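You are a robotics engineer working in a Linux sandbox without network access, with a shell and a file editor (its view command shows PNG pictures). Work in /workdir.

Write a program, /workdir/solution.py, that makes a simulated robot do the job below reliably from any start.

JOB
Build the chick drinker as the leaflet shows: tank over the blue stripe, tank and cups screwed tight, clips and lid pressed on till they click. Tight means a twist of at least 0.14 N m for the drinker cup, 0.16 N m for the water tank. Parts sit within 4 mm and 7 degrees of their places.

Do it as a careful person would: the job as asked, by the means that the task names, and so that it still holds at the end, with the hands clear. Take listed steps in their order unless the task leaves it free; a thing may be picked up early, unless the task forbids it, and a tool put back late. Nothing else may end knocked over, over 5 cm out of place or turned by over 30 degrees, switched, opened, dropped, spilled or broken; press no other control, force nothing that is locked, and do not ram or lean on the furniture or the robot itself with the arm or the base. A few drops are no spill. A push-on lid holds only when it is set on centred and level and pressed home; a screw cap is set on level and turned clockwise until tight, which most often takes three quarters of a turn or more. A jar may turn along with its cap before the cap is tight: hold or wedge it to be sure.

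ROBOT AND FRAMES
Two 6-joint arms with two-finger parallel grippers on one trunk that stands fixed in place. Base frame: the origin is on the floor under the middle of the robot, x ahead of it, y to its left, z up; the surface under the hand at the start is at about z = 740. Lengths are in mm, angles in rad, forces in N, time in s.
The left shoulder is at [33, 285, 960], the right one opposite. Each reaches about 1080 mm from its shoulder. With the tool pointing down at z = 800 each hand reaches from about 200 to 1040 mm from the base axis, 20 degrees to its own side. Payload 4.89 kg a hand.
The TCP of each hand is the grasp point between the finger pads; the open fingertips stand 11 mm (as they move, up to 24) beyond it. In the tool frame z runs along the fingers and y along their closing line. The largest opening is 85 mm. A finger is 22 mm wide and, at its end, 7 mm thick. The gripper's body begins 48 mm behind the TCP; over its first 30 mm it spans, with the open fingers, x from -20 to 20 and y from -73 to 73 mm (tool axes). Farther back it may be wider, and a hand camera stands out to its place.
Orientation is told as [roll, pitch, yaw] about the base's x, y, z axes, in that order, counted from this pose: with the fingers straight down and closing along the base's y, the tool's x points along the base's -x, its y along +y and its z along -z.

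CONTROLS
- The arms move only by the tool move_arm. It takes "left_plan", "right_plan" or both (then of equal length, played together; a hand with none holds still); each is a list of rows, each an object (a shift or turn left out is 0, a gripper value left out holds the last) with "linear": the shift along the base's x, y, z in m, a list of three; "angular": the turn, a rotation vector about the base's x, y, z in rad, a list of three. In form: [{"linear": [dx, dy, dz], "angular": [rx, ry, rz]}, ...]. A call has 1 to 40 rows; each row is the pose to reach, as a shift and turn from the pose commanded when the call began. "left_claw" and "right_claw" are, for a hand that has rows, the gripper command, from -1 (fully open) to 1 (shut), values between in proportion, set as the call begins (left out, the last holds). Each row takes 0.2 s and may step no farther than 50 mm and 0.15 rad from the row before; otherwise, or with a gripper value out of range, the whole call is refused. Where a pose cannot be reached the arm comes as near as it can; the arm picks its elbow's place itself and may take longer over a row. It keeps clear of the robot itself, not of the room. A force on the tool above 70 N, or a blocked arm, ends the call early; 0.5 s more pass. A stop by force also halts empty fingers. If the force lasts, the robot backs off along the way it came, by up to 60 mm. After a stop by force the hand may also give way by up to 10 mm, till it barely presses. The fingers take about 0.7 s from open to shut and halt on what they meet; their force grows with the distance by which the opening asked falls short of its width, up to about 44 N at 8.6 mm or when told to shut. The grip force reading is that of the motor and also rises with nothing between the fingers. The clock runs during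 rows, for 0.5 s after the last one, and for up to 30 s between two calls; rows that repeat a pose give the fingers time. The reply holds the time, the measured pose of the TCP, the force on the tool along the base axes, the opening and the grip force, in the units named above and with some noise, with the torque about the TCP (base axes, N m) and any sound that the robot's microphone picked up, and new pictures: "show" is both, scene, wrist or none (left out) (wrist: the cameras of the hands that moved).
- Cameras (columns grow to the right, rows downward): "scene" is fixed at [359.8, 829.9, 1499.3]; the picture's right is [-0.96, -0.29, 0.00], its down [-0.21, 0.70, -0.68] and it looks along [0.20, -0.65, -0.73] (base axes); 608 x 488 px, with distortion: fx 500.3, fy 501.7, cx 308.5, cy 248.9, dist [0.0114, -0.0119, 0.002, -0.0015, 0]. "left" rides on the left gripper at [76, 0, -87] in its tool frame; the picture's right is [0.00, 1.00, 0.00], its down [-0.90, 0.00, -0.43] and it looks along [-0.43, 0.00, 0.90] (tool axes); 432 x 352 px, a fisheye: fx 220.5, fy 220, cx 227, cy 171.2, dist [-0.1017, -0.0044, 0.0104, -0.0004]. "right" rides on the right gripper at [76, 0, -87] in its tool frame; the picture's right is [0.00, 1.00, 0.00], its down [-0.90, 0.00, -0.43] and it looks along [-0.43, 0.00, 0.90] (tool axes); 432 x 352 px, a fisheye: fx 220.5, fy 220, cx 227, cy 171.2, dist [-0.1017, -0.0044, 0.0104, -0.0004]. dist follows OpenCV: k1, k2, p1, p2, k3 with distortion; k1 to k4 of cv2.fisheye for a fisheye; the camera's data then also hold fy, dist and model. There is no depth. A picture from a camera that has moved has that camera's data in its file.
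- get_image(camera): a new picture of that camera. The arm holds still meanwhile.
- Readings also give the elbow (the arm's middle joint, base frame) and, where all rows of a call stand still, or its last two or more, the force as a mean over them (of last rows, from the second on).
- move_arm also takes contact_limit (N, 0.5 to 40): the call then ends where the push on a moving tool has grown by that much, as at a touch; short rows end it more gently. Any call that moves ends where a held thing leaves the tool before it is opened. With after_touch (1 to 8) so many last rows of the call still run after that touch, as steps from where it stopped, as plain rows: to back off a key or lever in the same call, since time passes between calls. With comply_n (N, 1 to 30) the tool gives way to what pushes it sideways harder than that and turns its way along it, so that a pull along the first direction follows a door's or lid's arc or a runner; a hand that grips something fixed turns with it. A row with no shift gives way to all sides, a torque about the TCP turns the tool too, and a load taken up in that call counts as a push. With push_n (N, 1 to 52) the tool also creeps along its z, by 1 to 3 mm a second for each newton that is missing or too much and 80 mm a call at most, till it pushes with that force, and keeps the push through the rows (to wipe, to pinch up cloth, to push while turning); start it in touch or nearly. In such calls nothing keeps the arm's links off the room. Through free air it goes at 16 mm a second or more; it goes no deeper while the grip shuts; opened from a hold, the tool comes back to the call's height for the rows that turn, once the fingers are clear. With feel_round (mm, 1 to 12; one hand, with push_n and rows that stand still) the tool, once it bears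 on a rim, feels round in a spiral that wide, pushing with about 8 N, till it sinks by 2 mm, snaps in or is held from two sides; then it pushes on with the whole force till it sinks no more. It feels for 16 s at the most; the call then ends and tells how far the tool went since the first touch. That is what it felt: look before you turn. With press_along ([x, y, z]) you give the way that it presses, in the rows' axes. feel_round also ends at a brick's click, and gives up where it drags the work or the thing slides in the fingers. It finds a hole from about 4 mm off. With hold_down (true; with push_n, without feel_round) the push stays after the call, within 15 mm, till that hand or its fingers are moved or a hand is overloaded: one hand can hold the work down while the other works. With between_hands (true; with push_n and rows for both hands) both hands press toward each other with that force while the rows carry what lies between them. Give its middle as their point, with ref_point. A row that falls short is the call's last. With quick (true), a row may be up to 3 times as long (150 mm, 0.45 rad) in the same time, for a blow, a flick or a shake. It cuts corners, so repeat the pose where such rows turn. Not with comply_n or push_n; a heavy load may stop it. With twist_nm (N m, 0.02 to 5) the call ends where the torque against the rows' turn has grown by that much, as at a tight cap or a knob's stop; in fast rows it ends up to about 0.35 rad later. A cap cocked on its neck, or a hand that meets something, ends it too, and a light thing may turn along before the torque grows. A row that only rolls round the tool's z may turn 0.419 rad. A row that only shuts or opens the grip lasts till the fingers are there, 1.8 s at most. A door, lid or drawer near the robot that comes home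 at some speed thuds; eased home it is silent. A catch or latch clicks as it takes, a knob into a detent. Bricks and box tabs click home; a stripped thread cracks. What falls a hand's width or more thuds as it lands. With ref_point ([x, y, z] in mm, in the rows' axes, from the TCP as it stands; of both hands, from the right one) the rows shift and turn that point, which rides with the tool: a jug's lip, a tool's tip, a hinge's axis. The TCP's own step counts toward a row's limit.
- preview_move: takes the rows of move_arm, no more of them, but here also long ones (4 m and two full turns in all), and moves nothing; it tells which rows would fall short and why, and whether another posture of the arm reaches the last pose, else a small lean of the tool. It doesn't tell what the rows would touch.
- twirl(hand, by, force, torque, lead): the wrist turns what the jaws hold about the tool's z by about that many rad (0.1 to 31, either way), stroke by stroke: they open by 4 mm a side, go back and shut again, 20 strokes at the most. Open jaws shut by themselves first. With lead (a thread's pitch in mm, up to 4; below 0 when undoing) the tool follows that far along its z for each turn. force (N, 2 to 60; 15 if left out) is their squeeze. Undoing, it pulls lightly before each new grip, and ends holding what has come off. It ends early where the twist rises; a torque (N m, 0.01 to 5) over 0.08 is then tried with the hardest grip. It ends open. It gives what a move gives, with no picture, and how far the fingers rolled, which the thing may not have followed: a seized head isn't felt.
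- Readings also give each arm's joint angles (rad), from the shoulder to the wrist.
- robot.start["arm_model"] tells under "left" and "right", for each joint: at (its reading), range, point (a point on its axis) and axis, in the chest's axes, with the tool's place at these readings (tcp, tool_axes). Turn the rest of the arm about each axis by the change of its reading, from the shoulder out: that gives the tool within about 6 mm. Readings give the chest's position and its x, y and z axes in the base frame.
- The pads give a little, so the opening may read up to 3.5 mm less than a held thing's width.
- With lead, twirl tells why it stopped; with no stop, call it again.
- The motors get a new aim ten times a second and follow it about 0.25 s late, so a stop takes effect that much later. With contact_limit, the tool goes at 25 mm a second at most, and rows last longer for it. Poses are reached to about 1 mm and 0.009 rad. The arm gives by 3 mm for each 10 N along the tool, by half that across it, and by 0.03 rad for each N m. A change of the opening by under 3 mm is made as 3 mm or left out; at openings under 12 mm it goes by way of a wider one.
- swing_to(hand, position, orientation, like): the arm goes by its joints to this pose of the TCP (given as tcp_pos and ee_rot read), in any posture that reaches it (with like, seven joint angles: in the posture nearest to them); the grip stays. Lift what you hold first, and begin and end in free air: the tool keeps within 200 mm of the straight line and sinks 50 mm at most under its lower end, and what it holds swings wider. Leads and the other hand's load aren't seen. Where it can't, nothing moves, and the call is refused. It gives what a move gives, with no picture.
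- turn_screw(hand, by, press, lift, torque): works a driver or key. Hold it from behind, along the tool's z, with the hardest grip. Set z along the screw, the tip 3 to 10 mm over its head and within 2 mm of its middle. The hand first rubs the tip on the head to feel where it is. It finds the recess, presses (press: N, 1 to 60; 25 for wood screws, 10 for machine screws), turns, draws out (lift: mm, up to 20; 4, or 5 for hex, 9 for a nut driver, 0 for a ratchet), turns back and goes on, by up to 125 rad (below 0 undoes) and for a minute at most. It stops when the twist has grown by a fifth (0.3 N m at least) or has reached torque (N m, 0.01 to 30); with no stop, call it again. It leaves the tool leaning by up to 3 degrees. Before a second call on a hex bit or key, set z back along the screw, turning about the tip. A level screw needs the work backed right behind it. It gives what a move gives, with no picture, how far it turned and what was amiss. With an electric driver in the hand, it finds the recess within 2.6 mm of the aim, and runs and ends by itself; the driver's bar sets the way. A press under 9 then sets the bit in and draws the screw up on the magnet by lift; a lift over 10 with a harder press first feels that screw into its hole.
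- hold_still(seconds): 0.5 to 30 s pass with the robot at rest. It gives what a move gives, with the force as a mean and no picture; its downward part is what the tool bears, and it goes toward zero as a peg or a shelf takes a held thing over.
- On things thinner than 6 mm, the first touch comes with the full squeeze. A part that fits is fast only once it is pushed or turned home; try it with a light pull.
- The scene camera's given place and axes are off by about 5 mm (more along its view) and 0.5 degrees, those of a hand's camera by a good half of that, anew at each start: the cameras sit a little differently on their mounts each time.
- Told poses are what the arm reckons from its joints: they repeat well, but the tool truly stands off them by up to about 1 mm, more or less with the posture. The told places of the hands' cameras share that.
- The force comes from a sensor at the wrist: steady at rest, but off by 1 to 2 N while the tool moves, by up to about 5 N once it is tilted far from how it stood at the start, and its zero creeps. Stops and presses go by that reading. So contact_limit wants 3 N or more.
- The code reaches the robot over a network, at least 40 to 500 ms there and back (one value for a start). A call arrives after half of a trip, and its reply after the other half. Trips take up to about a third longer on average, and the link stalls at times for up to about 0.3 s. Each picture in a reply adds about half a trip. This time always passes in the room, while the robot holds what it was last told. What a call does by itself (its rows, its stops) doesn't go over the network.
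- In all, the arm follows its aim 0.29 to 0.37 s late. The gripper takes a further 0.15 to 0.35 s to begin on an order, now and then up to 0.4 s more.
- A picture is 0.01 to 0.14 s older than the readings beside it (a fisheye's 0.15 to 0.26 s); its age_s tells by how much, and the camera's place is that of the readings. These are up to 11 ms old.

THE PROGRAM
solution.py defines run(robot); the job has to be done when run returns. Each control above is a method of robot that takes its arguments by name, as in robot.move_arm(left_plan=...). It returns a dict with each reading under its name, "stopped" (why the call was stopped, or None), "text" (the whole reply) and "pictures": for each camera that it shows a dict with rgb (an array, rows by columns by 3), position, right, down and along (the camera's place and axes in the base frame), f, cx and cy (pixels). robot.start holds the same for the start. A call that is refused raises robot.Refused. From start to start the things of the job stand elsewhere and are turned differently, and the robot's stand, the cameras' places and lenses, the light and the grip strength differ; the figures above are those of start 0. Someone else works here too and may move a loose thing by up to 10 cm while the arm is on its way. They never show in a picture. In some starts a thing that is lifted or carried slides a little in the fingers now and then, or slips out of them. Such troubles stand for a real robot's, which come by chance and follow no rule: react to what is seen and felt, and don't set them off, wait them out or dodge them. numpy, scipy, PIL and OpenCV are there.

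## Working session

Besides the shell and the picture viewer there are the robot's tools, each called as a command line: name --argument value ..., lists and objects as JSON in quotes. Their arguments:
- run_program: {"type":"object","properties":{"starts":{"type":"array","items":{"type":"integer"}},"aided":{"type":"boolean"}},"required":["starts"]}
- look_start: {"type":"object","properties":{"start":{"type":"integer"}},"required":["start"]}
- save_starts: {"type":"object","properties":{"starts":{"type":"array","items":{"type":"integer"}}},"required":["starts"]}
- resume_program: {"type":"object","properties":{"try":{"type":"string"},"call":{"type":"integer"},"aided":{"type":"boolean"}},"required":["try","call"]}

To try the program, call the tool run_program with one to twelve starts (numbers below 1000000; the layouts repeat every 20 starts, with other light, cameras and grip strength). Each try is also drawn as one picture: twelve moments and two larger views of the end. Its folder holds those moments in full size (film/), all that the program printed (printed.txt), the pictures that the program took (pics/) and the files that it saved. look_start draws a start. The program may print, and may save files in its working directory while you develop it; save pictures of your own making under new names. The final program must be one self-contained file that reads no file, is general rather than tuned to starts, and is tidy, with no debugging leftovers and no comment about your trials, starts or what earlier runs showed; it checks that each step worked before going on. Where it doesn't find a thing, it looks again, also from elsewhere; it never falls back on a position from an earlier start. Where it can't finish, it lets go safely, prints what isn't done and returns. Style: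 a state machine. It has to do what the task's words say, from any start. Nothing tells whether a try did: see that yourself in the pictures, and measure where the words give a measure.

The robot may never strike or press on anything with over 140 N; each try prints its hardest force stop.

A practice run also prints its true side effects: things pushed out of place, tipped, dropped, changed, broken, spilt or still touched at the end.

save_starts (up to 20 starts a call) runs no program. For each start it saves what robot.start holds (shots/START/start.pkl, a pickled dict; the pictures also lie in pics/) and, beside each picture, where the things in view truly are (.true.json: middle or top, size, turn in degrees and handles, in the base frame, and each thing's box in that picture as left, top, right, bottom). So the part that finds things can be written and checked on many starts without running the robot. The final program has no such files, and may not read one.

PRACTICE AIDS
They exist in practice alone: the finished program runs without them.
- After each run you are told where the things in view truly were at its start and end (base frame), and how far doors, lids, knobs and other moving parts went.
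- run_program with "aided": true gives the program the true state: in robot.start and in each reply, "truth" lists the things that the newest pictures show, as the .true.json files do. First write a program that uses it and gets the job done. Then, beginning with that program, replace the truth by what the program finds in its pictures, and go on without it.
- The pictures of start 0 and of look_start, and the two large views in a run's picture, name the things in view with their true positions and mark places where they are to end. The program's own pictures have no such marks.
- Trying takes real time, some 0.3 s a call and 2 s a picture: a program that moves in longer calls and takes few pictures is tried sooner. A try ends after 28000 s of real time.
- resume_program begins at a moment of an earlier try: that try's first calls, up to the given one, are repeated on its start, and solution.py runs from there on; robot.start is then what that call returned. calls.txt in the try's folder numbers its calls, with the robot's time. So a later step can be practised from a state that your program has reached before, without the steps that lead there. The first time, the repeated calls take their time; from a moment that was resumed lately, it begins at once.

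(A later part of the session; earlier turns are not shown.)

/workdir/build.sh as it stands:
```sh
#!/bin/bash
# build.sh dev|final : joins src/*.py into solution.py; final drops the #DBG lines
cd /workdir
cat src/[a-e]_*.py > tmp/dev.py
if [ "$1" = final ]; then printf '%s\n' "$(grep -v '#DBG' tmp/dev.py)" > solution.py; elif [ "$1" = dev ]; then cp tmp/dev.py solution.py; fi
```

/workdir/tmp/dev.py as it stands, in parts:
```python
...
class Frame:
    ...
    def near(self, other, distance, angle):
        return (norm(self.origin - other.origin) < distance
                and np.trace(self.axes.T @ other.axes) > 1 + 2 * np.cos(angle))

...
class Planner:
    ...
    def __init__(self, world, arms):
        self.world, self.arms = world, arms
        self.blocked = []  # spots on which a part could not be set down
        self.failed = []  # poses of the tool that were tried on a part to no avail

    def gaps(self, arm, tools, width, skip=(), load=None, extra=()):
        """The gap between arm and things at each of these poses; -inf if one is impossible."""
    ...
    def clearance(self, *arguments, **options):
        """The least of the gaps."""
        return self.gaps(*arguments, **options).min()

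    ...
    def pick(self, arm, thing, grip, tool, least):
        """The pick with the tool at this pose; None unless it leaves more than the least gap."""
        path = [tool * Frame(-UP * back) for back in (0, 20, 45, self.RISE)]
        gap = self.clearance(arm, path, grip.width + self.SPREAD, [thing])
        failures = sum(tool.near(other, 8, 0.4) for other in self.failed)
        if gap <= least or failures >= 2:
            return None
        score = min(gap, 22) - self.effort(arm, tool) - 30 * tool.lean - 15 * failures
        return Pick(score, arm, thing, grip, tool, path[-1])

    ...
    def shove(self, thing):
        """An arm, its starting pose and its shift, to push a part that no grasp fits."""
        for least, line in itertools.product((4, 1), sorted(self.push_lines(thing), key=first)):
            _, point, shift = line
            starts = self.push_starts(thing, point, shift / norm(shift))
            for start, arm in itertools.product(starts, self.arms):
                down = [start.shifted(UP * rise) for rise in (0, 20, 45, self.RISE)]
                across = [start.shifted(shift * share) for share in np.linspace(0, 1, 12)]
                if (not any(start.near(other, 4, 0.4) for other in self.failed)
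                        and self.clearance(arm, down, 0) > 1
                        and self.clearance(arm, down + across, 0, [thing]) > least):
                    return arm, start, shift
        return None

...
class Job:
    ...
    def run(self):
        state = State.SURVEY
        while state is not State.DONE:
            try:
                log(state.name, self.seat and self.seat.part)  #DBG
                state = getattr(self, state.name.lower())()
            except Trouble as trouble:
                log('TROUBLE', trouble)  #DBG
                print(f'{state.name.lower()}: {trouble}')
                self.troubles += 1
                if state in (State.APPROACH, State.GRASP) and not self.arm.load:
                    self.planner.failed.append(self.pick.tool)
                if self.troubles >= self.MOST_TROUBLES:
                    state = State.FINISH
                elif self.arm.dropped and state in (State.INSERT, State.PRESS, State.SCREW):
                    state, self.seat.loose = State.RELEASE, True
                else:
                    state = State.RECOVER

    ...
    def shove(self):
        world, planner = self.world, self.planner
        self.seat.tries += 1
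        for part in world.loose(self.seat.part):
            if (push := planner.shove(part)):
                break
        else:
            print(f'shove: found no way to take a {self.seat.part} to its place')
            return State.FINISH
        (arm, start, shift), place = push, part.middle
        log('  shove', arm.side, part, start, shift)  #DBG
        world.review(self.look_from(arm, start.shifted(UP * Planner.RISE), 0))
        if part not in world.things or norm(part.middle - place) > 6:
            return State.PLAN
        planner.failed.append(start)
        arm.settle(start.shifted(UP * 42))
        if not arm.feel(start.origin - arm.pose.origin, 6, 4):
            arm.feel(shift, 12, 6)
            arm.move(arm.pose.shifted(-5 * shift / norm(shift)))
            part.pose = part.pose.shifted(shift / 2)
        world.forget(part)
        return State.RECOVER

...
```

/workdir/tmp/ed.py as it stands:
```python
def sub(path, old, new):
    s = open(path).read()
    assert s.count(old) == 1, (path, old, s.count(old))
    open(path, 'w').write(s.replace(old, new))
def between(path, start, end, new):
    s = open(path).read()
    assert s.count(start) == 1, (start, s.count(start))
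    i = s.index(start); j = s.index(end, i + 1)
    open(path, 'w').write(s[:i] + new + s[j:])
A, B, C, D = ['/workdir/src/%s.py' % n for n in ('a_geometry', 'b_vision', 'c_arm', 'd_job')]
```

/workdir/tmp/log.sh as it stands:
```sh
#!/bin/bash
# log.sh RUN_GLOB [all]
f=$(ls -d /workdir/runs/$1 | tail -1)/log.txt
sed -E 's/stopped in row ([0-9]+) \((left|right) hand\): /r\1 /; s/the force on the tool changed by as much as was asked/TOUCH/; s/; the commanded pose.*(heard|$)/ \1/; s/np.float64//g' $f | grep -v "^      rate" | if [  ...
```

```bash
cd /workdir; tmp/log.sh 039_start105 | sed -n '/^SHOVE/,$p' | cut -c1-900 | head -70
```

```text
SHOVE pipe
things [stand<683.8 230.7 740.0 y-1.570 t0.000>, leaflet<820.0 190.0 740.0 y0.020 t0.000>, cup<980.2 -102.6 740.0 y-0.000 t0.000>, cup<489.6 -239.2 740.0 y-0.000 t0.000>, float<665.8 -212.2 740.0 y-0.000 t0.000>, float<584.9 -107.8 740.0 y-0.000 t0.000>, float<668.8 24.7 740.0 y-0.000 t0.000>, strainer<812.5 -92.8 740.0 y-0.000 t0.000>, lid<713.4 523.4 740.0 y-0.000 t0.000>, tank<702.0 -52.4 740.0 y-0.000 t0.000>, clip<590.0 386.1 740.0 y2.389 t0.000>, clip<577.8 471.7 740.0 y2.730 t0.000>, plug<467.4 385.6 740.0 y-2.544 t0.000>, pipe<752.2 199.2 740.0 y-1.568 t0.000>, plug<535.9 297.9 740.0 y1.416 t0.000>, cup<588.5 192.4 740.0 y-0.000 t0.000>] loose [pipe<752.2 199.2 740.0 y-1.568 t0.000>] failed [] [array([  60.1, -420. ,  960. ]), array([ 60.1, 420. , 960. ])]
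pipe<752.2 199.2 740.0 y-1.568 t0.000> [752.18 199.24 740.  ] [[ 0.  1.  0.]
 [-1.  0.  0.]
 [ 0.  0.  1.]] 740.0 (<<run_path>.Arm object at 0x7f74a716a850>, <752.0 377.2 769.6 y0.001 t-0.000>, array([   0.2, -170. ,    0. ]))
199 [752.18 199.24 755.  ] [   0.2 -170.     0. ]
     right <752.0 377.2 769.6 y-1.570 t-0.000> -inf -inf
     left <752.0 377.2 769.6 y-1.570 t-0.000> 3.499999999999986 -0.777193309703959
     right <752.0 377.2 769.6 y0.001 t-0.000> -inf -inf
     left <752.0 377.2 769.6 y0.001 t-0.000> 5.883504022636721 5.8835040226366715
     right <752.0 377.2 769.6 y1.572 t-0.000> -inf -inf
     left <752.0 377.2 769.6 y1.572 t-0.000> 3.499999999999986 -0.777193309703959
     right <752.0 377.2 769.6 y-3.140 t-0.000> -inf -inf
     left <752.0 377.2 769.6 y-3.140 t-0.000> -inf -inf
     right <743.9 377.2 768.2 y-1.570 t-0.350> -inf -inf
     left <743.9 377.2 768.2 y-1.570 t-0.350> -8.462015359106736 -12.46842175973417
     right <743.9 375.2 768.2 y0.001 t-0.350> -inf -inf
     left <743.9 375.2 768.2 y0.001 t-0.350> -4.382947069564096 -4.453769060634016
     right <743.9 377.2 768.2 y1.572 t-0.350> -inf -inf
     left <743.9 377.2 768.2 y1.572 t-0.350> -8.462015359106736 -12.46842175973417
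     right <743.9 375.2 768.2 y-3.140 t-0.350> -inf -inf
     left <743.9 375.2 768.2 y-3.140 t-0.350> -inf -inf
     right <736.8 377.2 764.1 y-1.569 t-0.700> -inf -inf
     left <736.8 377.2 764.1 y-1.569 t-0.700> -20.039524963919433 -24.67545269322453
     right <736.8 375.2 764.1 y0.001 t-0.700> -inf -inf
     left <736.8 375.2 764.1 y0.001 t-0.700> -inf -inf
     right <736.8 377.2 764.1 y1.572 t-0.700> -inf -inf
     left <736.8 377.2 764.1 y1.572 t-0.700> -20.039524963919433 -24.67545269322453
     right <736.8 375.2 764.1 y-3.141 t-0.700> -inf -inf
     left <736.8 375.2 764.1 y-3.141 t-0.700> -inf -inf
275 [752.18 199.24 755.  ] [ -0.27 230.     0.  ]
     right <752.4 21.2 769.6 y1.572 t-0.000> -4.37712185577422 -inf
     left <752.4 21.2 769.6 y1.572 t-0.000> -4.37712185577422 -4.37712185577422
     right <752.4 21.2 769.6 y-3.140 t-0.000> 5.989521173954415 -inf
     left <752.4 21.2 769.6 y-3.140 t-0.000> 5.989521173954415 -inf
     right <752.4 21.2 769.6 y-1.570 t-0.000> 5.490374249117252 -inf
     left <752.4 21.2 769.6 y-1.570 t-0.000> 5.490374249117252 -0.7771933097039785
     right <752.4 21.2 769.6 y0.001 t-0.000> 5.989521173954415 -inf
     left <752.4 21.2 769.6 y0.001 t-0.000> 5.989521173954415 5.883504022636728
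     right <744.3 21.2 768.2 y1.572 t-0.350> -45.86228759235871 -45.86228759235871
     left <744.3 21.2 768.2 y1.572 t-0.350> -45.86228759235871 -45.86228759235871
     right <744.3 21.2 768.2 y-3.140 t-0.350> -10.478409139480235 -10.478409139480235
     left <744.3 21.2 768.2 y-3.140 t-0.350> -10.478409139480235 -inf
     right <744.3 21.2 768.2 y-1.570 t-0.350> -0.30067178326315513 -12.467430200921113
     left <744.3 21.2 768.2 y-1.570 t-0.350> -0.30067178326315513 -12.467430200921113
     right <744.3 21.2 768.2 y0.001 t-0.350> -10.478409139480284 -10.478409139480284
     left <744.3 21.2 768.2 y0.001 t-0.350> -10.478409139480284 -10.478409139480284
     right <737.2 21.2 764.1 y1.572 t-0.700> -25.475058635922526 -25.475058635922526
     left <737.2 21.2 764.1 y1.572 t-0.700> -25.475058635922526 -25.475058635922526
     right <737.2 21.2 764.1 y-3.141 t-0.700> -inf -inf
     left <737.2 21.2 764.1 y-3.141 t-0.700> -inf -inf
     right <737.2 21.2 764.1 y-1.569 t-0.700> -11.583949075756456 -24.675452693224543
     left <737.2 21.2 764.1 y-1.569 t-0.700> -11.583949075756456 -24.675452693224543
     right <737.2 21.2 764.1 y0.001 t-0.700> -inf -inf
     left <737.2 21.2 764.1 y0.001 t-0.700> -inf -inf
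```

```bash
cd /workdir; tmp/log.sh 036_start105 | grep -E "shove|INJECT|identified" | cut -c1-200
```

```text
INJECT pipe [1. 0. 0.] <753.0 270.8 813.0 y-1.565 t-0.000>
  identified 1.55 pipe<752.3 271.8 740.0 y1.584 t0.000> [752.34 271.79 755.  ]
  shove left pipe<752.3 271.8 740.0 y1.584 t0.000> <752.6 93.8 769.6 y0.002 t-0.000> [ -0.25 160.     0.  ]
  identified 1.48 pipe<751.8 426.3 740.0 y1.590 t0.000> [751.84 426.29 755.  ]
INJECT pipe [1. 0. 0.] <751.5 270.4 812.8 y1.580 t-0.000>
  identified 1.50 pipe<751.8 269.5 740.0 y1.584 t0.000> [751.81 269.52 755.  ]
```

```bash
cd /workdir/tmp; cat > fix3.py <<'EOF'
from ed import *
sub(C, """        self.failed = []  # poses of the tool that were tried on a part to no avail

""", """        self.tried = []  # poses of the tool for grasps that failed and for pushes

    def attempts(self, tool):
        return sum(tool.near(other, 8, 0.4) for other in self.tried)

""")
sub(C, """        failures = sum(tool.near(other, 8, 0.4) for other in self.failed)
        if gap <= least or failures >= 2:
""", """        failures = self.attempts(tool)
        if gap <= least or failures >= 2:
""")
sub(C, """                if (not any(start.near(other, 4, 0.4) for other in self.failed)
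                        and self.clearance(arm, down, 0) > 1
""", """                if (self.attempts(start) < 2 and self.clearance(arm, down, 0) > 1
""")
sub(D, "self.planner.failed.append(self.pick.tool)", "self.planner.tried.append(self.pick.tool)")
sub(D, "planner.failed.append(start)", "planner.tried.append(start)")
EOF
python fix3.py; cd ..; grep -n "failed" src/*.py; ./build.sh; cat tmp/dev.py tmp/exp_inject3.py > solution.py
```

```text
src/c_arm.py:255:        self.tried = []  # poses of the tool for grasps that failed and for pushes
```

run_program --starts '[100,101,102,103,104,107,108,109]' --aided true

```text
start 100: the program ran to its end; ended at 3094 s after 1201 calls; force stops 0; side effects: none; picture: runs/040_start100/film.png
truly, at the start (base frame, mm): square pipe middle [605.0, 118.0, 755.0], turned -102.0 degrees; end plug middle [493.0, 536.0, 752.0], turned -156.0 degrees; end plug middle [850.0, 400.0, 752.0], turned -40.0 degrees; cup float middle [489.0, -236.0, 761.0], turned -19.0 degrees; cup float middle [456.0, -177.0, 761.0], turned 147.0 degrees; cup float middle [512.0, 47.0, 761.0], turned 167.0 degrees; tank strainer middle [774.0, -37.0, 760.0], turned -86.0 degrees; saddle clip middle [566.0, 539.0, 749.0], turned -77.0 degrees; saddle clip middle [506.0, 417.0, 749.0], turned 71.0 degrees; drinker cup middle [895.0, 20.0, 759.0], turned -5.0 degrees; drinker cup middle [896.0, -166.0, 759.0], turned 116.0 degrees; drinker cup middle [710.0, -173.0, 759.0], turned 72.0 degrees; water tank middle [773.0, -310.0, 810.0], turned 59.0 degrees; tank lid middle [741.0, 440.0, 754.0], turned 132.0 degrees; drinker stand middle [735.0, 180.0, 779.0], turned -90.0 degrees
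truly, at the end (base frame, mm): square pipe middle [735.0, 179.0, 811.0], turned -90.0 degrees; end plug middle [734.0, 342.0, 807.0], turned 90.0 degrees; end plug middle [736.0, 17.0, 807.0], turned -90.0 degrees; cup float middle [735.0, 139.0, 855.0], turned 27.0 degrees; cup float middle [735.0, 60.0, 855.0], turned 163.0 degrees; cup float middle [734.0, 219.0, 855.0], turned 49.0 degrees; tank strainer middle [734.0, 301.0, 954.0], turned 177.0 degrees; saddle clip middle [735.0, 260.0, 814.0], turned -89.0 degrees; saddle clip middle [735.0, 100.0, 814.0], turned 90.0 degrees; drinker cup middle [735.0, 219.0, 837.0], turned -34.0 degrees; drinker cup middle [735.0, 139.0, 837.0], turned 176.0 degrees; drinker cup middle [735.0, 59.0, 837.0], turned 151.0 degrees; water tank middle [734.0, 301.0, 888.0], turned -1.0 degrees; tank lid middle [734.0, 301.0, 981.0], turned -163.0 degrees; drinker stand middle [735.0, 180.0, 779.0], turned -90.0 degrees
align: the pipe has left the fingers
align: the pipe has left the fingers
align: the clip has left the fingers
align: the plug has left the fingers
align: the cup has left the fingers
align: the float has left the fingers
align: the tank has left the fingers
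align: the tank has left the fingers
align: the strainer has left the fingers
align: the lid has left the fingers
The drinker is built.

start 101: the program ran to its end; ended at 2028 s after 910 calls; force stops 0; side effects: none; picture: runs/040_start101/film.png
truly, at the start (base frame, mm): square pipe middle [649.0, 100.0, 755.0], turned -89.0 degrees; end plug middle [535.0, 203.0, 752.0], turned 71.0 degrees; end plug middle [779.0, 428.0, 752.0], turned -23.0 degrees; cup float middle [494.0, -205.0, 761.0], turned 80.0 degrees; cup float middle [846.0, -56.0, 761.0], turned 37.0 degrees; cup float middle [588.0, -56.0, 761.0], turned 94.0 degrees; tank strainer middle [760.0, -126.0, 760.0], turned 107.0 degrees; saddle clip middle [833.0, 375.0, 749.0], turned -12.0 degrees; saddle clip middle [695.0, 508.0, 749.0], turned -103.0 degrees; drinker cup middle [520.0, 89.0, 759.0], turned -37.0 degrees; drinker cup middle [752.0, -276.0, 759.0], turned 145.0 degrees; drinker cup middle [840.0, -207.0, 759.0], turned 89.0 degrees; water tank middle [761.0, -26.0, 810.0], turned 46.0 degrees; tank lid middle [596.0, 374.0, 754.0], turned -142.0 degrees; drinker stand middle [735.0, 180.0, 779.0], turned -90.0 degrees
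truly, at the end (base frame, mm): square pipe middle [739.0, 180.0, 823.0], turned -93.0 degrees; end plug middle [535.0, 203.0, 752.0], turned 71.0 degrees; end plug middle [779.0, 428.0, 752.0], turned -23.0 degrees; cup float middle [494.0, -205.0, 761.0], turned 80.0 degrees; cup float middle [846.0, -56.0, 761.0], turned 37.0 degrees; cup float middle [588.0, -56.0, 761.0], turned 94.0 degrees; tank strainer middle [760.0, -126.0, 760.0], turned 107.0 degrees; saddle clip middle [675.0, -35.0, 747.0], turned 154.0 degrees; saddle clip middle [648.0, 540.0, 749.0], turned -60.0 degrees; drinker cup middle [520.0, 89.0, 759.0], turned -37.0 degrees; drinker cup middle [752.0, -276.0, 759.0], turned 145.0 degrees; drinker cup middle [840.0, -207.0, 759.0], turned 89.0 degrees; tank lid middle [596.0, 374.0, 754.0], turned -142.0 degrees; drinker stand middle [735.0, 180.0, 779.0], turned -90.0 degrees
align: the pipe has left the fingers
align: the pipe has left the fingers
align: the clip has left the fingers
align: the stand is not where it was
Not done: clip, clip, plug, plug, cup, cup, cup, float, float, float, tank, strainer, lid.

start 102: the program ran to its end; ended at 1130 s after 399 calls; force stops 0; side effects: none; picture: runs/040_start102/film.png
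truly, at the start (base frame, mm): square pipe middle [375.0, 31.0, 755.0], turned -122.0 degrees; end plug middle [652.0, 430.0, 752.0], turned 21.0 degrees; end plug middle [504.0, 489.0, 752.0], turned -143.0 degrees; cup float middle [813.0, 34.0, 761.0], turned 8.0 degrees; cup float middle [567.0, -7.0, 761.0], turned 86.0 degrees; cup float middle [887.0, -235.0, 761.0], turned -104.0 degrees; tank strainer middle [702.0, -338.0, 760.0], turned -5.0 degrees; saddle clip middle [830.0, 317.0, 749.0], turned 110.0 degrees; saddle clip middle [785.0, 183.0, 749.0], turned -119.0 degrees; drinker cup middle [560.0, 198.0, 759.0], turned -24.0 degrees; drinker cup middle [787.0, -88.0, 759.0], turned -24.0 degrees; drinker cup middle [684.0, -74.0, 759.0], turned 166.0 degrees; water tank middle [550.0, 77.0, 810.0], turned -90.0 degrees; tank lid middle [594.0, 538.0, 754.0], turned -165.0 degrees; drinker stand middle [685.0, 130.0, 779.0], turned -90.0 degrees
truly, at the end (base frame, mm): square pipe middle [372.0, -210.0, 754.0], turned -90.0 degrees; end plug middle [652.0, 430.0, 752.0], turned 21.0 degrees; end plug middle [504.0, 489.0, 752.0], turned -143.0 degrees; cup float middle [813.0, 34.0, 761.0], turned 8.0 degrees; cup float middle [564.0, -9.0, 761.0], turned 88.0 degrees; cup float middle [887.0, -235.0, 761.0], turned -104.0 degrees; tank strainer middle [702.0, -338.0, 760.0], turned -5.0 degrees; saddle clip middle [830.0, 317.0, 749.0], turned 110.0 degrees; saddle clip middle [785.0, 183.0, 749.0], turned -119.0 degrees; drinker cup middle [376.0, 223.0, 759.0], turned 53.0 degrees; drinker cup middle [787.0, -88.0, 759.0], turned -24.0 degrees; drinker cup middle [684.0, -74.0, 759.0], turned 166.0 degrees; water tank middle [548.0,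 77.0, 810.0], turned -89.0 degrees; tank lid middle [594.0, 538.0, 754.0], turned -165.0 degrees; drinker stand middle [690.0, 129.0, 779.0], turned -88.0 degrees
align: the pipe has left the fingers
set_down: the pipe has left the fingers
set_down: the pipe did not come to rest on the table
align: the pipe has left the fingers
Not done: pipe, clip, clip, plug, plug, cup, cup, cup, float, float, float, tank, strainer, lid.

start 103: the program ran to its end; ended at 3010 s after 1149 calls; force stops 0; side effects: none; picture: runs/040_start103/film.png
truly, at the start (base frame, mm): square pipe middle [628.0, 328.0, 755.0], turned -97.0 degrees; end plug middle [491.0, 459.0, 752.0], turned 96.0 degrees; end plug middle [635.0, 540.0, 752.0], turned -120.0 degrees; cup float middle [703.0, -102.0, 761.0], turned 175.0 degrees; cup float middle [885.0, 19.0, 761.0], turned 137.0 degrees; cup float middle [901.0, -180.0, 761.0], turned 172.0 degrees; tank strainer middle [582.0, 75.0, 760.0], turned -58.0 degrees; saddle clip middle [542.0, 296.0, 749.0], turned 94.0 degrees; saddle clip middle [698.0, 643.0, 749.0], turned -9.0 degrees; drinker cup middle [677.0, -34.0, 759.0], turned -141.0 degrees; drinker cup middle [771.0, -155.0, 759.0], turned -141.0 degrees; drinker cup middle [739.0, -277.0, 759.0], turned -178.0 degrees; water tank middle [787.0, -72.0, 810.0], turned 103.0 degrees; tank lid middle [754.0, 492.0, 754.0], turned 170.0 degrees; drinker stand middle [735.0, 230.0, 779.0], turned -90.0 degrees
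truly, at the end (base frame, mm): square pipe middle [735.0, 229.0, 811.0], turned -90.0 degrees; end plug middle [735.0, 67.0, 807.0], turned -90.0 degrees; end plug middle [735.0, 392.0, 807.0], turned 90.0 degrees; cup float middle [736.0, 110.0, 855.0], turned -170.0 degrees; cup float middle [736.0, 269.0, 855.0], turned -169.0 degrees; cup float middle [736.0, 190.0, 855.0], turned -158.0 degrees; tank strainer middle [735.0, 351.0, 954.0], turned 169.0 degrees; saddle clip middle [735.0, 150.0, 814.0], turned 90.0 degrees; saddle clip middle [735.0, 310.0, 814.0], turned -90.0 degrees; drinker cup middle [735.0, 109.0, 837.0], turned 174.0 degrees; drinker cup middle [735.0, 189.0, 837.0], turned -150.0 degrees; drinker cup middle [735.0, 269.0, 837.0], turned -172.0 degrees; water tank middle [735.0, 351.0, 888.0], turned 50.0 degrees; tank lid middle [735.0, 351.0, 981.0], turned -139.0 degrees; drinker stand middle [735.0, 230.0, 779.0], turned -90.0 degrees
align: the pipe has left the fingers
align: the pipe has left the fingers
align: the clip has left the fingers
align: the plug has left the fingers
align: the cup has left the fingers
align: the float has left the fingers
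align: the tank has left the fingers
align: the tank has left the fingers
align: the strainer has left the fingers
align: the lid has left the fingers
The drinker is built.

start 104: the program ran to its end; ended at 1138 s after 348 calls; force stops 0; side effects: none; picture: runs/040_start104/film.png
truly, at the start (base frame, mm): square pipe middle [557.0, 224.0, 755.0], turned -174.0 degrees; end plug middle [897.0, 472.0, 752.0], turned -60.0 degrees; end plug middle [603.0, 506.0, 752.0], turned 122.0 degrees; cup float middle [614.0, 14.0, 761.0], turned -129.0 degrees; cup float middle [719.0, 93.0, 761.0], turned 68.0 degrees; cup float middle [866.0, -23.0, 761.0], turned -78.0 degrees; tank strainer middle [942.0, 153.0, 760.0], turned 10.0 degrees; saddle clip middle [747.0, 143.0, 749.0], turned 102.0 degrees; saddle clip middle [977.0, 352.0, 749.0], turned -95.0 degrees; drinker cup middle [722.0, 6.0, 759.0], turned 101.0 degrees; drinker cup middle [747.0, -269.0, 759.0], turned -154.0 degrees; drinker cup middle [953.0, -287.0, 759.0], turned 52.0 degrees; water tank middle [906.0, -152.0, 810.0], turned 52.0 degrees; tank lid middle [705.0, 388.0, 754.0], turned -28.0 degrees; drinker stand middle [835.0, 230.0, 779.0], turned -90.0 degrees
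truly, at the end (base frame, mm): square pipe middle [757.0, 284.0, 765.0], turned -91.0 degrees; end plug middle [897.0, 472.0, 752.0], turned -60.0 degrees; end plug middle [603.0, 506.0, 752.0], turned 122.0 degrees; cup float middle [614.0, 14.0, 761.0], turned -129.0 degrees; cup float middle [719.0, 93.0, 761.0], turned 68.0 degrees; cup float middle [866.0, -23.0, 761.0], turned -78.0 degrees; tank strainer middle [942.0, 153.0, 760.0], turned 10.0 degrees; saddle clip middle [747.0, 145.0, 749.0], turned 102.0 degrees; saddle clip middle [977.0, 352.0, 749.0], turned -95.0 degrees; drinker cup middle [722.0, 6.0, 759.0], turned 101.0 degrees; drinker cup middle [747.0, -269.0, 759.0], turned -154.0 degrees; drinker cup middle [953.0, -287.0, 759.0], turned 52.0 degrees; water tank middle [906.0, -152.0, 810.0], turned 52.0 degrees; tank lid middle [705.0, 388.0, 754.0], turned -28.0 degrees; drinker stand middle [835.0, 230.0, 779.0], turned -90.0 degrees
align: the pipe has left the fingers
Not done: pipe, clip, clip, plug, plug, cup, cup, cup, float, float, float, tank, strainer, lid.

start 107: the program ran to its end; ended at 3334 s after 1301 calls; force stops 0; side effects: none; picture: runs/040_start107/film.png
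truly, at the start (base frame, mm): square pipe middle [704.0, 64.0, 755.0], turned -86.0 degrees; end plug middle [966.0, 192.0, 752.0], turned 137.0 degrees; end plug middle [690.0, 381.0, 752.0], turned 119.0 degrees; cup float middle [589.0, 69.0, 761.0], turned -67.0 degrees; cup float middle [855.0, -400.0, 761.0], turned -169.0 degrees; cup float middle [627.0, -396.0, 761.0], turned 76.0 degrees; tank strainer middle [790.0, -195.0, 760.0], turned 157.0 degrees; saddle clip middle [961.0, 62.0, 749.0], turned -28.0 degrees; saddle clip middle [781.0, 363.0, 749.0], turned 161.0 degrees; drinker cup middle [876.0, -267.0, 759.0], turned 146.0 degrees; drinker cup middle [891.0, -161.0, 759.0], turned -116.0 degrees; drinker cup middle [639.0, -216.0, 759.0], turned 108.0 degrees; water tank middle [1027.0, -277.0, 810.0], turned -143.0 degrees; tank lid middle [868.0, 348.0, 754.0], turned 116.0 degrees; drinker stand middle [835.0, 80.0, 779.0], turned -90.0 degrees
truly, at the end (base frame, mm): square pipe middle [835.0, 80.0, 811.0], turned -90.0 degrees; end plug middle [834.0, -83.0, 807.0], turned -90.0 degrees; end plug middle [835.0, 242.0, 807.0], turned 90.0 degrees; cup float middle [835.0, 120.0, 855.0], turned 67.0 degrees; cup float middle [835.0, -39.0, 855.0], turned -109.0 degrees; cup float middle [834.0, 40.0, 855.0], turned 166.0 degrees; tank strainer middle [835.0, 201.0, 954.0], turned -158.0 degrees; saddle clip middle [835.0, 161.0, 814.0], turned -90.0 degrees; saddle clip middle [835.0, 1.0, 814.0], turned -89.0 degrees; drinker cup middle [835.0, -40.0, 837.0], turned -180.0 degrees; drinker cup middle [835.0, 120.0, 837.0], turned 73.0 degrees; drinker cup middle [835.0, 40.0, 837.0], turned 139.0 degrees; water tank middle [835.0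, 202.0, 888.0], turned -84.0 degrees; tank lid middle [835.0, 201.0, 981.0], turned 158.0 degrees; drinker stand middle [835.0, 81.0, 779.0], turned -90.0 degrees
align: the pipe has left the fingers
align: the pipe has left the fingers
align: the clip has left the fingers
align: the plug has left the fingers
align: the cup has left the fingers
align: the float has left the fingers
grasp: the fingers met something on the way to the float
grasp: the fingers met something on the way to the float
grasp: the fingers met something on the way to the float
align: the strainer has left the fingers
grasp: the strainer has left the fingers
align: the lid has left the fingers
The drinker is built.

start 108: the program ran to its end; ended at 3238 s after 1236 calls; force stops 0; side effects: none; picture: runs/040_start108/film.png
truly, at the start (base frame, mm): square pipe middle [536.0, 145.0, 755.0], turned -68.0 degrees; end plug middle [880.0, 326.0, 752.0], turned -141.0 degrees; end plug middle [490.0, 343.0, 752.0], turned 6.0 degrees; cup float middle [703.0, -226.0, 761.0], turned 35.0 degrees; cup float middle [816.0, -268.0, 761.0], turned 30.0 degrees; cup float middle [445.0, -265.0, 761.0], turned -6.0 degrees; tank strainer middle [688.0, -326.0, 760.0], turned -159.0 degrees; saddle clip middle [889.0, 250.0, 749.0], turned 87.0 degrees; saddle clip middle [653.0, 421.0, 749.0], turned -158.0 degrees; drinker cup middle [676.0, -133.0, 759.0], turned 173.0 degrees; drinker cup middle [840.0, -197.0, 759.0], turned -51.0 degrees; drinker cup middle [604.0, -246.0, 759.0], turned 27.0 degrees; water tank middle [833.0, -87.0, 810.0], turned -172.0 degrees; tank lid middle [717.0, 338.0, 754.0], turned -2.0 degrees; drinker stand middle [735.0, 80.0, 779.0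], turned -90.0 degrees
truly, at the end (base frame, mm): square pipe middle [735.0, 80.0, 811.0], turned -90.0 degrees; end plug middle [734.0, 242.0, 807.0], turned 90.0 degrees; end plug middle [735.0, -83.0, 807.0], turned -90.0 degrees; cup float middle [734.0, 119.0, 855.0], turned -143.0 degrees; cup float middle [736.0, -40.0, 855.0], turned 106.0 degrees; cup float middle [735.0, 40.0, 855.0], turned 10.0 degrees; tank strainer middle [735.0, 201.0, 954.0], turned -35.0 degrees; saddle clip middle [735.0, 0.0, 814.0], turned 90.0 degrees; saddle clip middle [735.0, 160.0, 814.0], turned 90.0 degrees; drinker cup middle [735.0, 40.0, 837.0], turned 97.0 degrees; drinker cup middle [735.0, -40.0, 837.0], turned 8.0 degrees; drinker cup middle [735.0, 120.0, 837.0], turned 58.0 degrees; water tank middle [734.0, 202.0, 888.0], turned -116.0 degrees; tank lid middle [735.0, 201.0, 981.0], turned -141.0 degrees; drinker stand middle [735.0, 80.0, 779.0], turned -90.0 degrees
align: the pipe has left the fingers
align: the pipe has left the fingers
align: the clip has left the fingers
grasp: the jaws did not shut on the clip
align: the plug has left the fingers
align: the cup has left the fingers
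align: the float has left the fingers
align: the tank has left the fingers
align: the tank has left the fingers
align: the strainer has left the fingers
align: the lid has left the fingers
The drinker is built.

start 109: the program ran to its end; ended at 2761 s after 1139 calls; force stops 0; side effects: none; picture: runs/040_start109/film.png
truly, at the start (base frame, mm): square pipe middle [601.0, 21.0, 755.0], turned 16.0 degrees; end plug middle [592.0, 170.0, 752.0], turned -37.0 degrees; end plug middle [605.0, 339.0, 752.0], turned -27.0 degrees; cup float middle [670.0, 125.0, 761.0], turned -112.0 degrees; cup float middle [816.0, -221.0, 761.0], turned 77.0 degrees; cup float middle [785.0, -164.0, 761.0], turned -89.0 degrees; tank strainer middle [833.0, -300.0, 760.0], turned -102.0 degrees; saddle clip middle [723.0, 212.0, 749.0], turned -145.0 degrees; saddle clip middle [925.0, 172.0, 749.0], turned 74.0 degrees; drinker cup middle [963.0, 99.0, 759.0], turned -73.0 degrees; drinker cup middle [715.0, -388.0, 759.0], turned 23.0 degrees; drinker cup middle [978.0, -316.0, 759.0], turned -179.0 degrees; water tank middle [698.0, -188.0, 810.0], turned -110.0 degrees; tank lid middle [984.0, 304.0, 754.0], turned 144.0 degrees; drinker stand middle [835.0, 80.0, 779.0], turned -90.0 degrees
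truly, at the end (base frame, mm): square pipe middle [835.0, 79.0, 811.0], turned -90.0 degrees; end plug middle [834.0, -83.0, 807.0], turned -90.0 degrees; end plug middle [835.0, 242.0, 807.0], turned 90.0 degrees; cup float middle [835.0, 40.0, 855.0], turned -172.0 degrees; cup float middle [835.0, -41.0, 855.0], turned 102.0 degrees; cup float middle [835.0, 118.0, 855.0], turned 154.0 degrees; tank strainer middle [835.0, 201.0, 954.0], turned 149.0 degrees; saddle clip middle [835.0, 0.0, 814.0], turned -89.0 degrees; saddle clip middle [835.0, 160.0, 814.0], turned 92.0 degrees; drinker cup middle [835.0, 39.0, 837.0], turned -103.0 degrees; drinker cup middle [835.0, -41.0, 837.0], turned 88.0 degrees; drinker cup middle [835.0, 119.0, 837.0], turned -137.0 degrees; water tank middle [835.0, 201.0, 888.0], turned -63.0 degrees; tank lid middle [835.0, 201.0, 981.0], turned 127.0 degrees; drinker stand middle [835.0, 80.0, 779.0], turned -90.0 degrees
align: the pipe has left the fingers
align: the pipe has left the fingers
align: the clip has left the fingers
align: the plug has left the fingers
align: the cup has left the fingers
align: the float has left the fingers
set_down: the left arm has no clear way
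align: the left arm fell short
align: the left arm has no clear way
The drinker is built.
```

```bash
cd /workdir; tmp/log.sh 040_start101 | grep -v -E "^(PLAN|      places|  truths|INSPECT|SEARCH)" | cut -c1-210 | sed -n 4,90p
```

```text
  cameras [(array([-2.44,  1.54, -4.37]), array([-1.22,  0.44,  0.5 ])), (array([0.02, 0.75, 2.43]), array([-0.31,  0.12, -0.22]))]
  pick left pipe<650.8 99.8 740.0 y-1.562 t0.000> Grip(width=22, tips=7, along=0.0, turn=0.0, give=0.0) <650.8 99.8 770.5 y-1.562 t-0.000> score 19.3 spot None
APPROACH pipe
  truth pipe<650.6 99.8 740.0 y-1.564 t0.000> off [ 1.6  -0.19  0.  ] yaw -89.0 tilt 0
  pick left pipe<650.6 99.8 740.0 y-1.564 t0.000> Grip(width=22, tips=7, along=0.0, turn=0.0, give=0.0) <650.6 99.8 770.5 y-1.564 t-0.000> score 21.7 spot None
GRASP pipe
ALIGN pipe
INJECT pipe [1. 0. 0.] <806.2 123.3 812.5 y-1.581 t-0.000>
TROUBLE the pipe has left the fingers
RECOVER pipe
  dropped pipe<806.2 123.3 832.3 y-1.581 t0.002> last held [805.99 123.18 862.65]
  identified 1.36 pipe<805.9 122.9 740.0 y-1.580 t0.000> [805.89 122.92 755.  ]
SHOVE pipe
  shove left pipe<805.9 122.9 740.0 y-1.580 t0.000> <806.4 300.9 769.6 y-0.003 t-0.000> [  -0.38 -140.      0.  ]
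RECOVER pipe
  identified 1.33 pipe<804.5 -11.3 740.0 y-1.588 t0.000> [804.53 -11.34 755.  ]
  pick right tank<762.7 -26.4 740.0 y-0.000 t0.000> Grip(width=54, tips=112, along=0.0, turn=0.0, give=0.0) <762.7 -26.4 871.4 y1.047 t-0.000> score 21.9 spot <380.0 -60.0 740.0 y-0.000 t0.000>
APPROACH pipe
  truth tank<761.7 -25.8 740.0 y-0.000 t0.000> off [0.7  0.24 0.  ] yaw 46.0 tilt 0
  pick right pipe<804.5 -11.3 740.0 y-1.588 t0.000> Grip(width=np.int64(23), tips=0.0, along=0.0, turn=0.0, give=np.int64(11)) <803.5 -65.0 771.4 y1.571 t-0.350> score -36.3 spot <620.0 -180.0 740.0 y-2.094 t0.
APPROACH pipe
  route 1.04 50 [<735.2 -41.6 1088.9 y1.049 t-0.000>, <767.0 -104.6 1088.9 y1.665 t-0.000>]
  truth pipe<805.9 156.2 740.0 y-1.582 t0.000> off [  2.85 167.15   0.  ] yaw -91.0 tilt 0
SHOVE pipe
  shove left pipe<805.9 156.2 740.0 y-1.582 t0.000> <806.3 334.2 769.6 y-0.003 t-0.000> [  -0.49 -180.      0.  ]
  route 1.00 50 [<708.9 -131.2 1180.0 y1.665 t-0.000>, <440.0 -580.0 1180.0 y-0.000 t-0.000>]
   gone pipe<805.9 156.2 740.0 y-1.582 t0.000>
  identified 1.45 pipe<803.1 -11.8 740.0 y-1.588 t0.000> [803.06 -11.76 755.  ]
  pick left tank<761.7 -25.8 740.0 y-0.000 t0.000> Grip(width=54, tips=112, along=0.0, turn=0.0, give=0.0) <761.7 -25.8 871.4 y-1.047 t-0.000> score 21.7 spot <380.0 -60.0 740.0 y-0.524 t0.000>
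APPROACH pipe
  truth tank<762.3 -26.2 740.0 y-0.000 t0.000> off [ 1.32 -0.15  0.  ] yaw 46.0 tilt 0
  pick left tank<762.3 -26.2 740.0 y-0.000 t0.000> Grip(width=54, tips=112, along=0.0, turn=0.0, give=0.0) <762.3 -26.2 871.4 y-1.047 t-0.000> score 22.0 spot <380.0 -60.0 740.0 y-0.524 t0.000>
GRASP pipe
  escape [-8.49  8.49  0.  ]
SET_DOWN pipe
  held 1.15 slide -0.9 (1.15)
  truth tank<380.6 -60.0 800.5 y-0.520 t0.003> off [ 1.44 -0.06 -0.53] yaw 16.0 tilt 0
  pick left pipe<803.1 -11.8 740.0 y-1.588 t0.000> Grip(width=22, tips=7, along=0.0, turn=0.0, give=0.0) <803.1 -11.8 770.5 y-1.588 t-0.000> score 41.1 spot None
APPROACH pipe
  truth pipe<804.1 -11.7 740.0 y-1.589 t0.000> off [ 1.08 -0.67  0.  ] yaw -91.0 tilt 0
  pick left pipe<804.1 -11.7 740.0 y-1.589 t0.000> Grip(width=22, tips=7, along=0.0, turn=0.0, give=0.0) <804.1 -11.7 770.5 y-1.589 t-0.000> score 42.9 spot None
GRASP pipe
  escape [ 8.49 -8.49  0.  ]
ALIGN pipe
INJECT pipe [-1.  0.  0.] <667.4 164.0 813.3 y-1.579 t-0.000>
TROUBLE the pipe has left the fingers
RECOVER pipe
  dropped pipe<667.4 163.7 831.3 y-1.578 t0.004> last held [667.25 163.42 862.68]
  identified 1.66 pipe<668.3 165.0 740.0 y-1.578 t0.000> [668.26 164.99 755.  ]
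SHOVE pipe
  shove right pipe<668.3 165.0 740.0 y-1.578 t0.000> <695.8 12.9 769.6 y-1.574 t-0.000> [-70.     0.19   0.  ]
RECOVER pipe
  identified 1.57 pipe<638.6 167.5 740.0 y-1.807 t0.000> [638.63 167.46 755.  ]
  pick left pipe<638.6 167.5 740.0 y-1.807 t0.000> Grip(width=22, tips=7, along=0.0, turn=0.0, give=0.0) <638.6 167.5 770.5 y-1.807 t-0.000> score 22.5 spot None
APPROACH pipe
  truth pipe<638.5 167.0 740.0 y-1.801 t0.000> off [1.49 0.   0.  ] yaw -103.0 tilt 0
  pick left pipe<638.5 167.0 740.0 y-1.801 t0.000> Grip(width=22, tips=7, along=0.0, turn=0.0, give=0.0) <638.5 167.0 770.5 y-1.801 t-0.000> score 27.1 spot None
GRASP pipe
  escape [-8.49  8.49  0.  ]
ALIGN pipe
  held 0.79 slide -1.1 (0.79)
  stand 0.76 <736.6 180.2 740.0 y-1.571 t0.000> [0.09 0.22 0.  ]
  truth stand<736.6 180.2 740.0 y-1.571 t0.000> off [1.58 0.19 0.  ] yaw -90.0 tilt 0
  truth pipe<736.9 139.4 858.9 y-1.578 t0.004> off [ 0.95 -0.62 -0.13] yaw -91.0 tilt 0
INSERT pipe
  short 21.8 aside [ -0.57   0.1  -21.77]
  held 0.82 slide -1.1 (0.82)
  short 11.6 aside [ -1.68   0.6  -11.59]
ALIGN pipe
  held 0.36 slide 0.9 (0.36)
  stand 0.75 <736.9 180.2 740.0 y-1.571 t0.000> [0.32 0.04 0.  ]
  truth stand<736.9 180.2 740.0 y-1.571 t0.000> off [1.9  0.22 0.  ] yaw -90.0 tilt 0
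  truth pipe<736.4 140.0 858.0 y-1.569 t0.000> off [ 1.44 -0.03 -0.03] yaw -90.0 tilt 6
INSERT pipe
  short 12.5 aside [ -0.36  -0.56 -12.47]
  held 0.38 slide 0.7 (0.38)
  short -0.4 aside [ 0.39 -0.93  0.43]
RELEASE pipe
  truth pipe<736.9 180.2 796.0 y-1.571 t0.000> off [1.9  0.22 0.  ] yaw -90.0 tilt 0
  confirm 1.69 colour 0.93 [ 0.93 -0.19  0.  ]
  pick left clip<835.0 374.8 740.0 y2.932 t0.000> Grip(width=45, tips=5, along=0.0, turn=0.0, give=0.0) <835.0 374.8 766.0 y-0.209 t-0.000> score 35.7 spot None
APPROACH clip
  truth clip<835.4 375.1 740.0 y2.930 t0.000> off [2.37 0.1  0.5 ] yaw -12.0 tilt 0
  pick left clip<835.4 375.1 740.0 y2.930 t0.000> Grip(width=45, tips=5, along=0.0, turn=0.0, give=0.0) <835.4 375.1 766.0 y-0.212 t-0.000> score 37.4 spot None
GRASP clip
ALIGN clip
INJECT clip [ 0. -1.  0.] <728.5 20.2 807.7 y1.556 t-0.000>
```

```bash
cd /workdir; tmp/log.sh 040_start101 | grep -v -E "^(PLAN|      places|  truths|INSPECT|SEARCH)" | cut -c1-190 | sed -n 90,170p
```

```text
INJECT clip [ 0. -1.  0.] <728.5 20.2 807.7 y1.556 t-0.000>
TROUBLE the clip has left the fingers
RECOVER clip
  dropped clip<727.7 20.5 851.8 y-1.587 t0.004> last held [727.64  20.11 877.53]
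  identified 1.39 clip<666.3 -30.2 747.7 y-0.454 t1.571> [674.82 -34.41 747.7 ]
  pick left clip<696.6 507.6 740.0 y1.347 t0.000> Grip(width=45, tips=5, along=0.0, turn=0.0, give=0.0) <696.6 507.6 766.0 y1.347 t-0.000> score 32.8 spot None
APPROACH clip
  truth clip<696.5 508.9 740.0 y1.345 t0.000> off [1.46 0.94 0.5 ] yaw -103.0 tilt 0
  pick left clip<696.5 508.9 740.0 y1.345 t0.000> Grip(width=45, tips=5, along=0.0, turn=0.0, give=0.0) <696.5 508.9 766.0 y1.345 t-0.000> score 38.3 spot None
GRASP clip
ALIGN clip
  held 0.76 slide 0.2 (0.76)
  stand 0.57 <736.4 180.0 740.0 y-1.572 t0.000> [-0.43 -0.2   0.  ]
  truth stand<736.4 180.0 740.0 y-1.572 t0.000> off [1.39 0.02 0.  ] yaw -90.0 tilt 0
  truth clip<737.0 299.5 865.9 y1.564 t0.006> off [1.94 0.48 0.4 ] yaw -91.0 tilt 0
INSERT clip
ALIGN clip
  held 0.72 slide 0.3 (0.72)
  stand 0.55 <735.9 179.8 740.0 y-1.575 t0.000> [-0.29 -0.18  0.  ]
  truth stand<735.9 179.8 740.0 y-1.575 t0.000> off [ 0.92 -0.16  0.  ] yaw -90.0 tilt 0
  truth clip<736.9 299.6 865.6 y1.573 t0.003> off [ 0.92 -0.41  0.09] yaw -90.0 tilt 0
INSERT clip
ALIGN clip
  held 0.78 slide 0.4 (0.78)
  stand 0.58 <736.5 180.1 740.0 y-1.573 t0.000> [0.51 0.27 0.  ]
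  truth stand<736.5 180.1 740.0 y-1.573 t0.000> off [1.54 0.11 0.  ] yaw -90.0 tilt 0
  truth clip<737.5 299.7 866.0 y1.565 t0.006> off [1.46 0.61 0.53] yaw -90.0 tilt 0
INSERT clip
ALIGN clip
  held 0.78 slide 0.2 (0.78)
  stand 0.59 <736.7 180.2 740.0 y-1.572 t0.000> [0.06 0.11 0.  ]
  truth stand<736.7 180.2 740.0 y-1.572 t0.000> off [1.67 0.22 0.  ] yaw -90.0 tilt 0
  truth clip<736.6 300.1 865.8 y1.564 t0.004> off [1.62 0.08 0.32] yaw -90.0 tilt 0
INSERT clip
ALIGN clip
SET_DOWN clip
  held 0.74 slide 0.5 (0.74)
  truth clip<650.3 539.9 800.1 y2.095 t0.003> off [1.29 0.96 0.59] yaw -60.0 tilt 0
  identified 1.59 clip<650.4 540.0 740.0 y2.095 t0.000> [650.36 539.96 749.5 ]
  pick left clip<650.4 540.0 740.0 y2.095 t0.000> Grip(width=45, tips=5, along=0.0, turn=0.0, give=0.0) <650.4 540.0 766.0 y2.095 t-0.000> score 39.1 spot None
APPROACH clip
  truth clip<650.0 540.7 740.0 y2.034 t0.000> off [0.99 1.7  0.5 ] yaw -60.0 tilt 0
  pick left clip<650.0 540.7 740.0 y2.034 t0.000> Grip(width=45, tips=5, along=0.0, turn=0.0, give=0.0) <650.0 540.7 766.0 y2.034 t-0.000> score 38.9 spot None
GRASP clip
ALIGN clip
  held 0.63 slide 0.7 (0.63)
  stand 0.55 <735.7 179.9 740.0 y-1.580 t0.000> [-0.35 -0.35  0.  ]
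  truth clip<737.0 299.1 865.9 y1.571 t0.006> off [0.98 0.15 0.4 ] yaw -87.0 tilt 0
  truth stand<735.7 179.9 740.0 y-1.580 t0.000> off [ 0.7  -0.12  0.  ] yaw -90.0 tilt 0
INSERT clip
ALIGN clip
  held 0.62 slide 1.5 (0.62)
  stand 0.48 <736.9 180.1 740.0 y-1.567 t0.000> [0.12 0.27 0.  ]
  truth clip<737.1 299.7 866.1 y1.567 t0.005> off [ 1.    0.76 -0.4 ] yaw -88.0 tilt 2
  truth stand<736.9 180.1 740.0 y-1.567 t0.000> off [1.9  0.14 0.  ] yaw -90.0 tilt 0
INSERT clip
ALIGN clip
  held 0.63 slide 0.9 (0.63)
  stand 0.48 <737.4 180.4 740.0 y-1.567 t0.000> [0.55 0.27 0.  ]
  truth clip<736.2 299.9 865.9 y1.574 t0.005> off [1.17 0.87 0.41] yaw -88.0 tilt 3
  truth stand<737.4 180.4 740.0 y-1.567 t0.000> off [2.44 0.4  0.  ] yaw -90.0 tilt 0
INSERT clip
ALIGN clip
  held 0.57 slide 1.3 (0.57)
  stand 0.44 <736.7 180.2 740.0 y-1.569 t0.000> [-0.55 -0.2  -0.  ]
  truth clip<738.0 301.1 866.2 y1.575 t0.004> off [0.98 1.08 0.66] yaw -88.0 tilt 2
  truth stand<736.7 180.2 740.0 y-1.569 t0.000> off [1.7  0.21 0.  ] yaw -90.0 tilt 0
TROUBLE the stand is not where it was
RECOVER clip
SET_DOWN clip
  held 0.64 slide 1.5 (0.58)
  truth clip<650.4 540.2 800.4 y2.098 t0.005> off [ 1.33  1.23 -0.1 ] yaw -58.0 tilt 2
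  identified 1.54 clip<699.5 583.9 740.0 y2.128 t0.000> [699.5 583.9 749.5]
  pick left clip<699.5 583.9 740.0 y2.128 t0.000> Grip(width=45, tips=5, along=0.0, turn=0.0, give=0.0) <699.5 583.9 766.0 y-1.014 t-0.000> score 34.0 spot None
APPROACH clip
  truth clip<700.1 583.6 740.0 y2.144 t0.000> off [ 2.1  -0.35  0.5 ] yaw -58.0 tilt 0
  pick left clip<700.1 583.6 740.0 y2.144 t0.000> Grip(width=45, tips=5, along=0.0, turn=0.0, give=0.0) <700.1 583.6 766.0 y-0.998 t-0.000> score 39.1 spot None
GRASP clip
ALIGN clip
  held 0.45 slide 0.6 (0.45)
  stand 0.58 <736.5 180.1 740.0 y-1.572 t0.000> [ 0.04 -0.07  0.  ]
```

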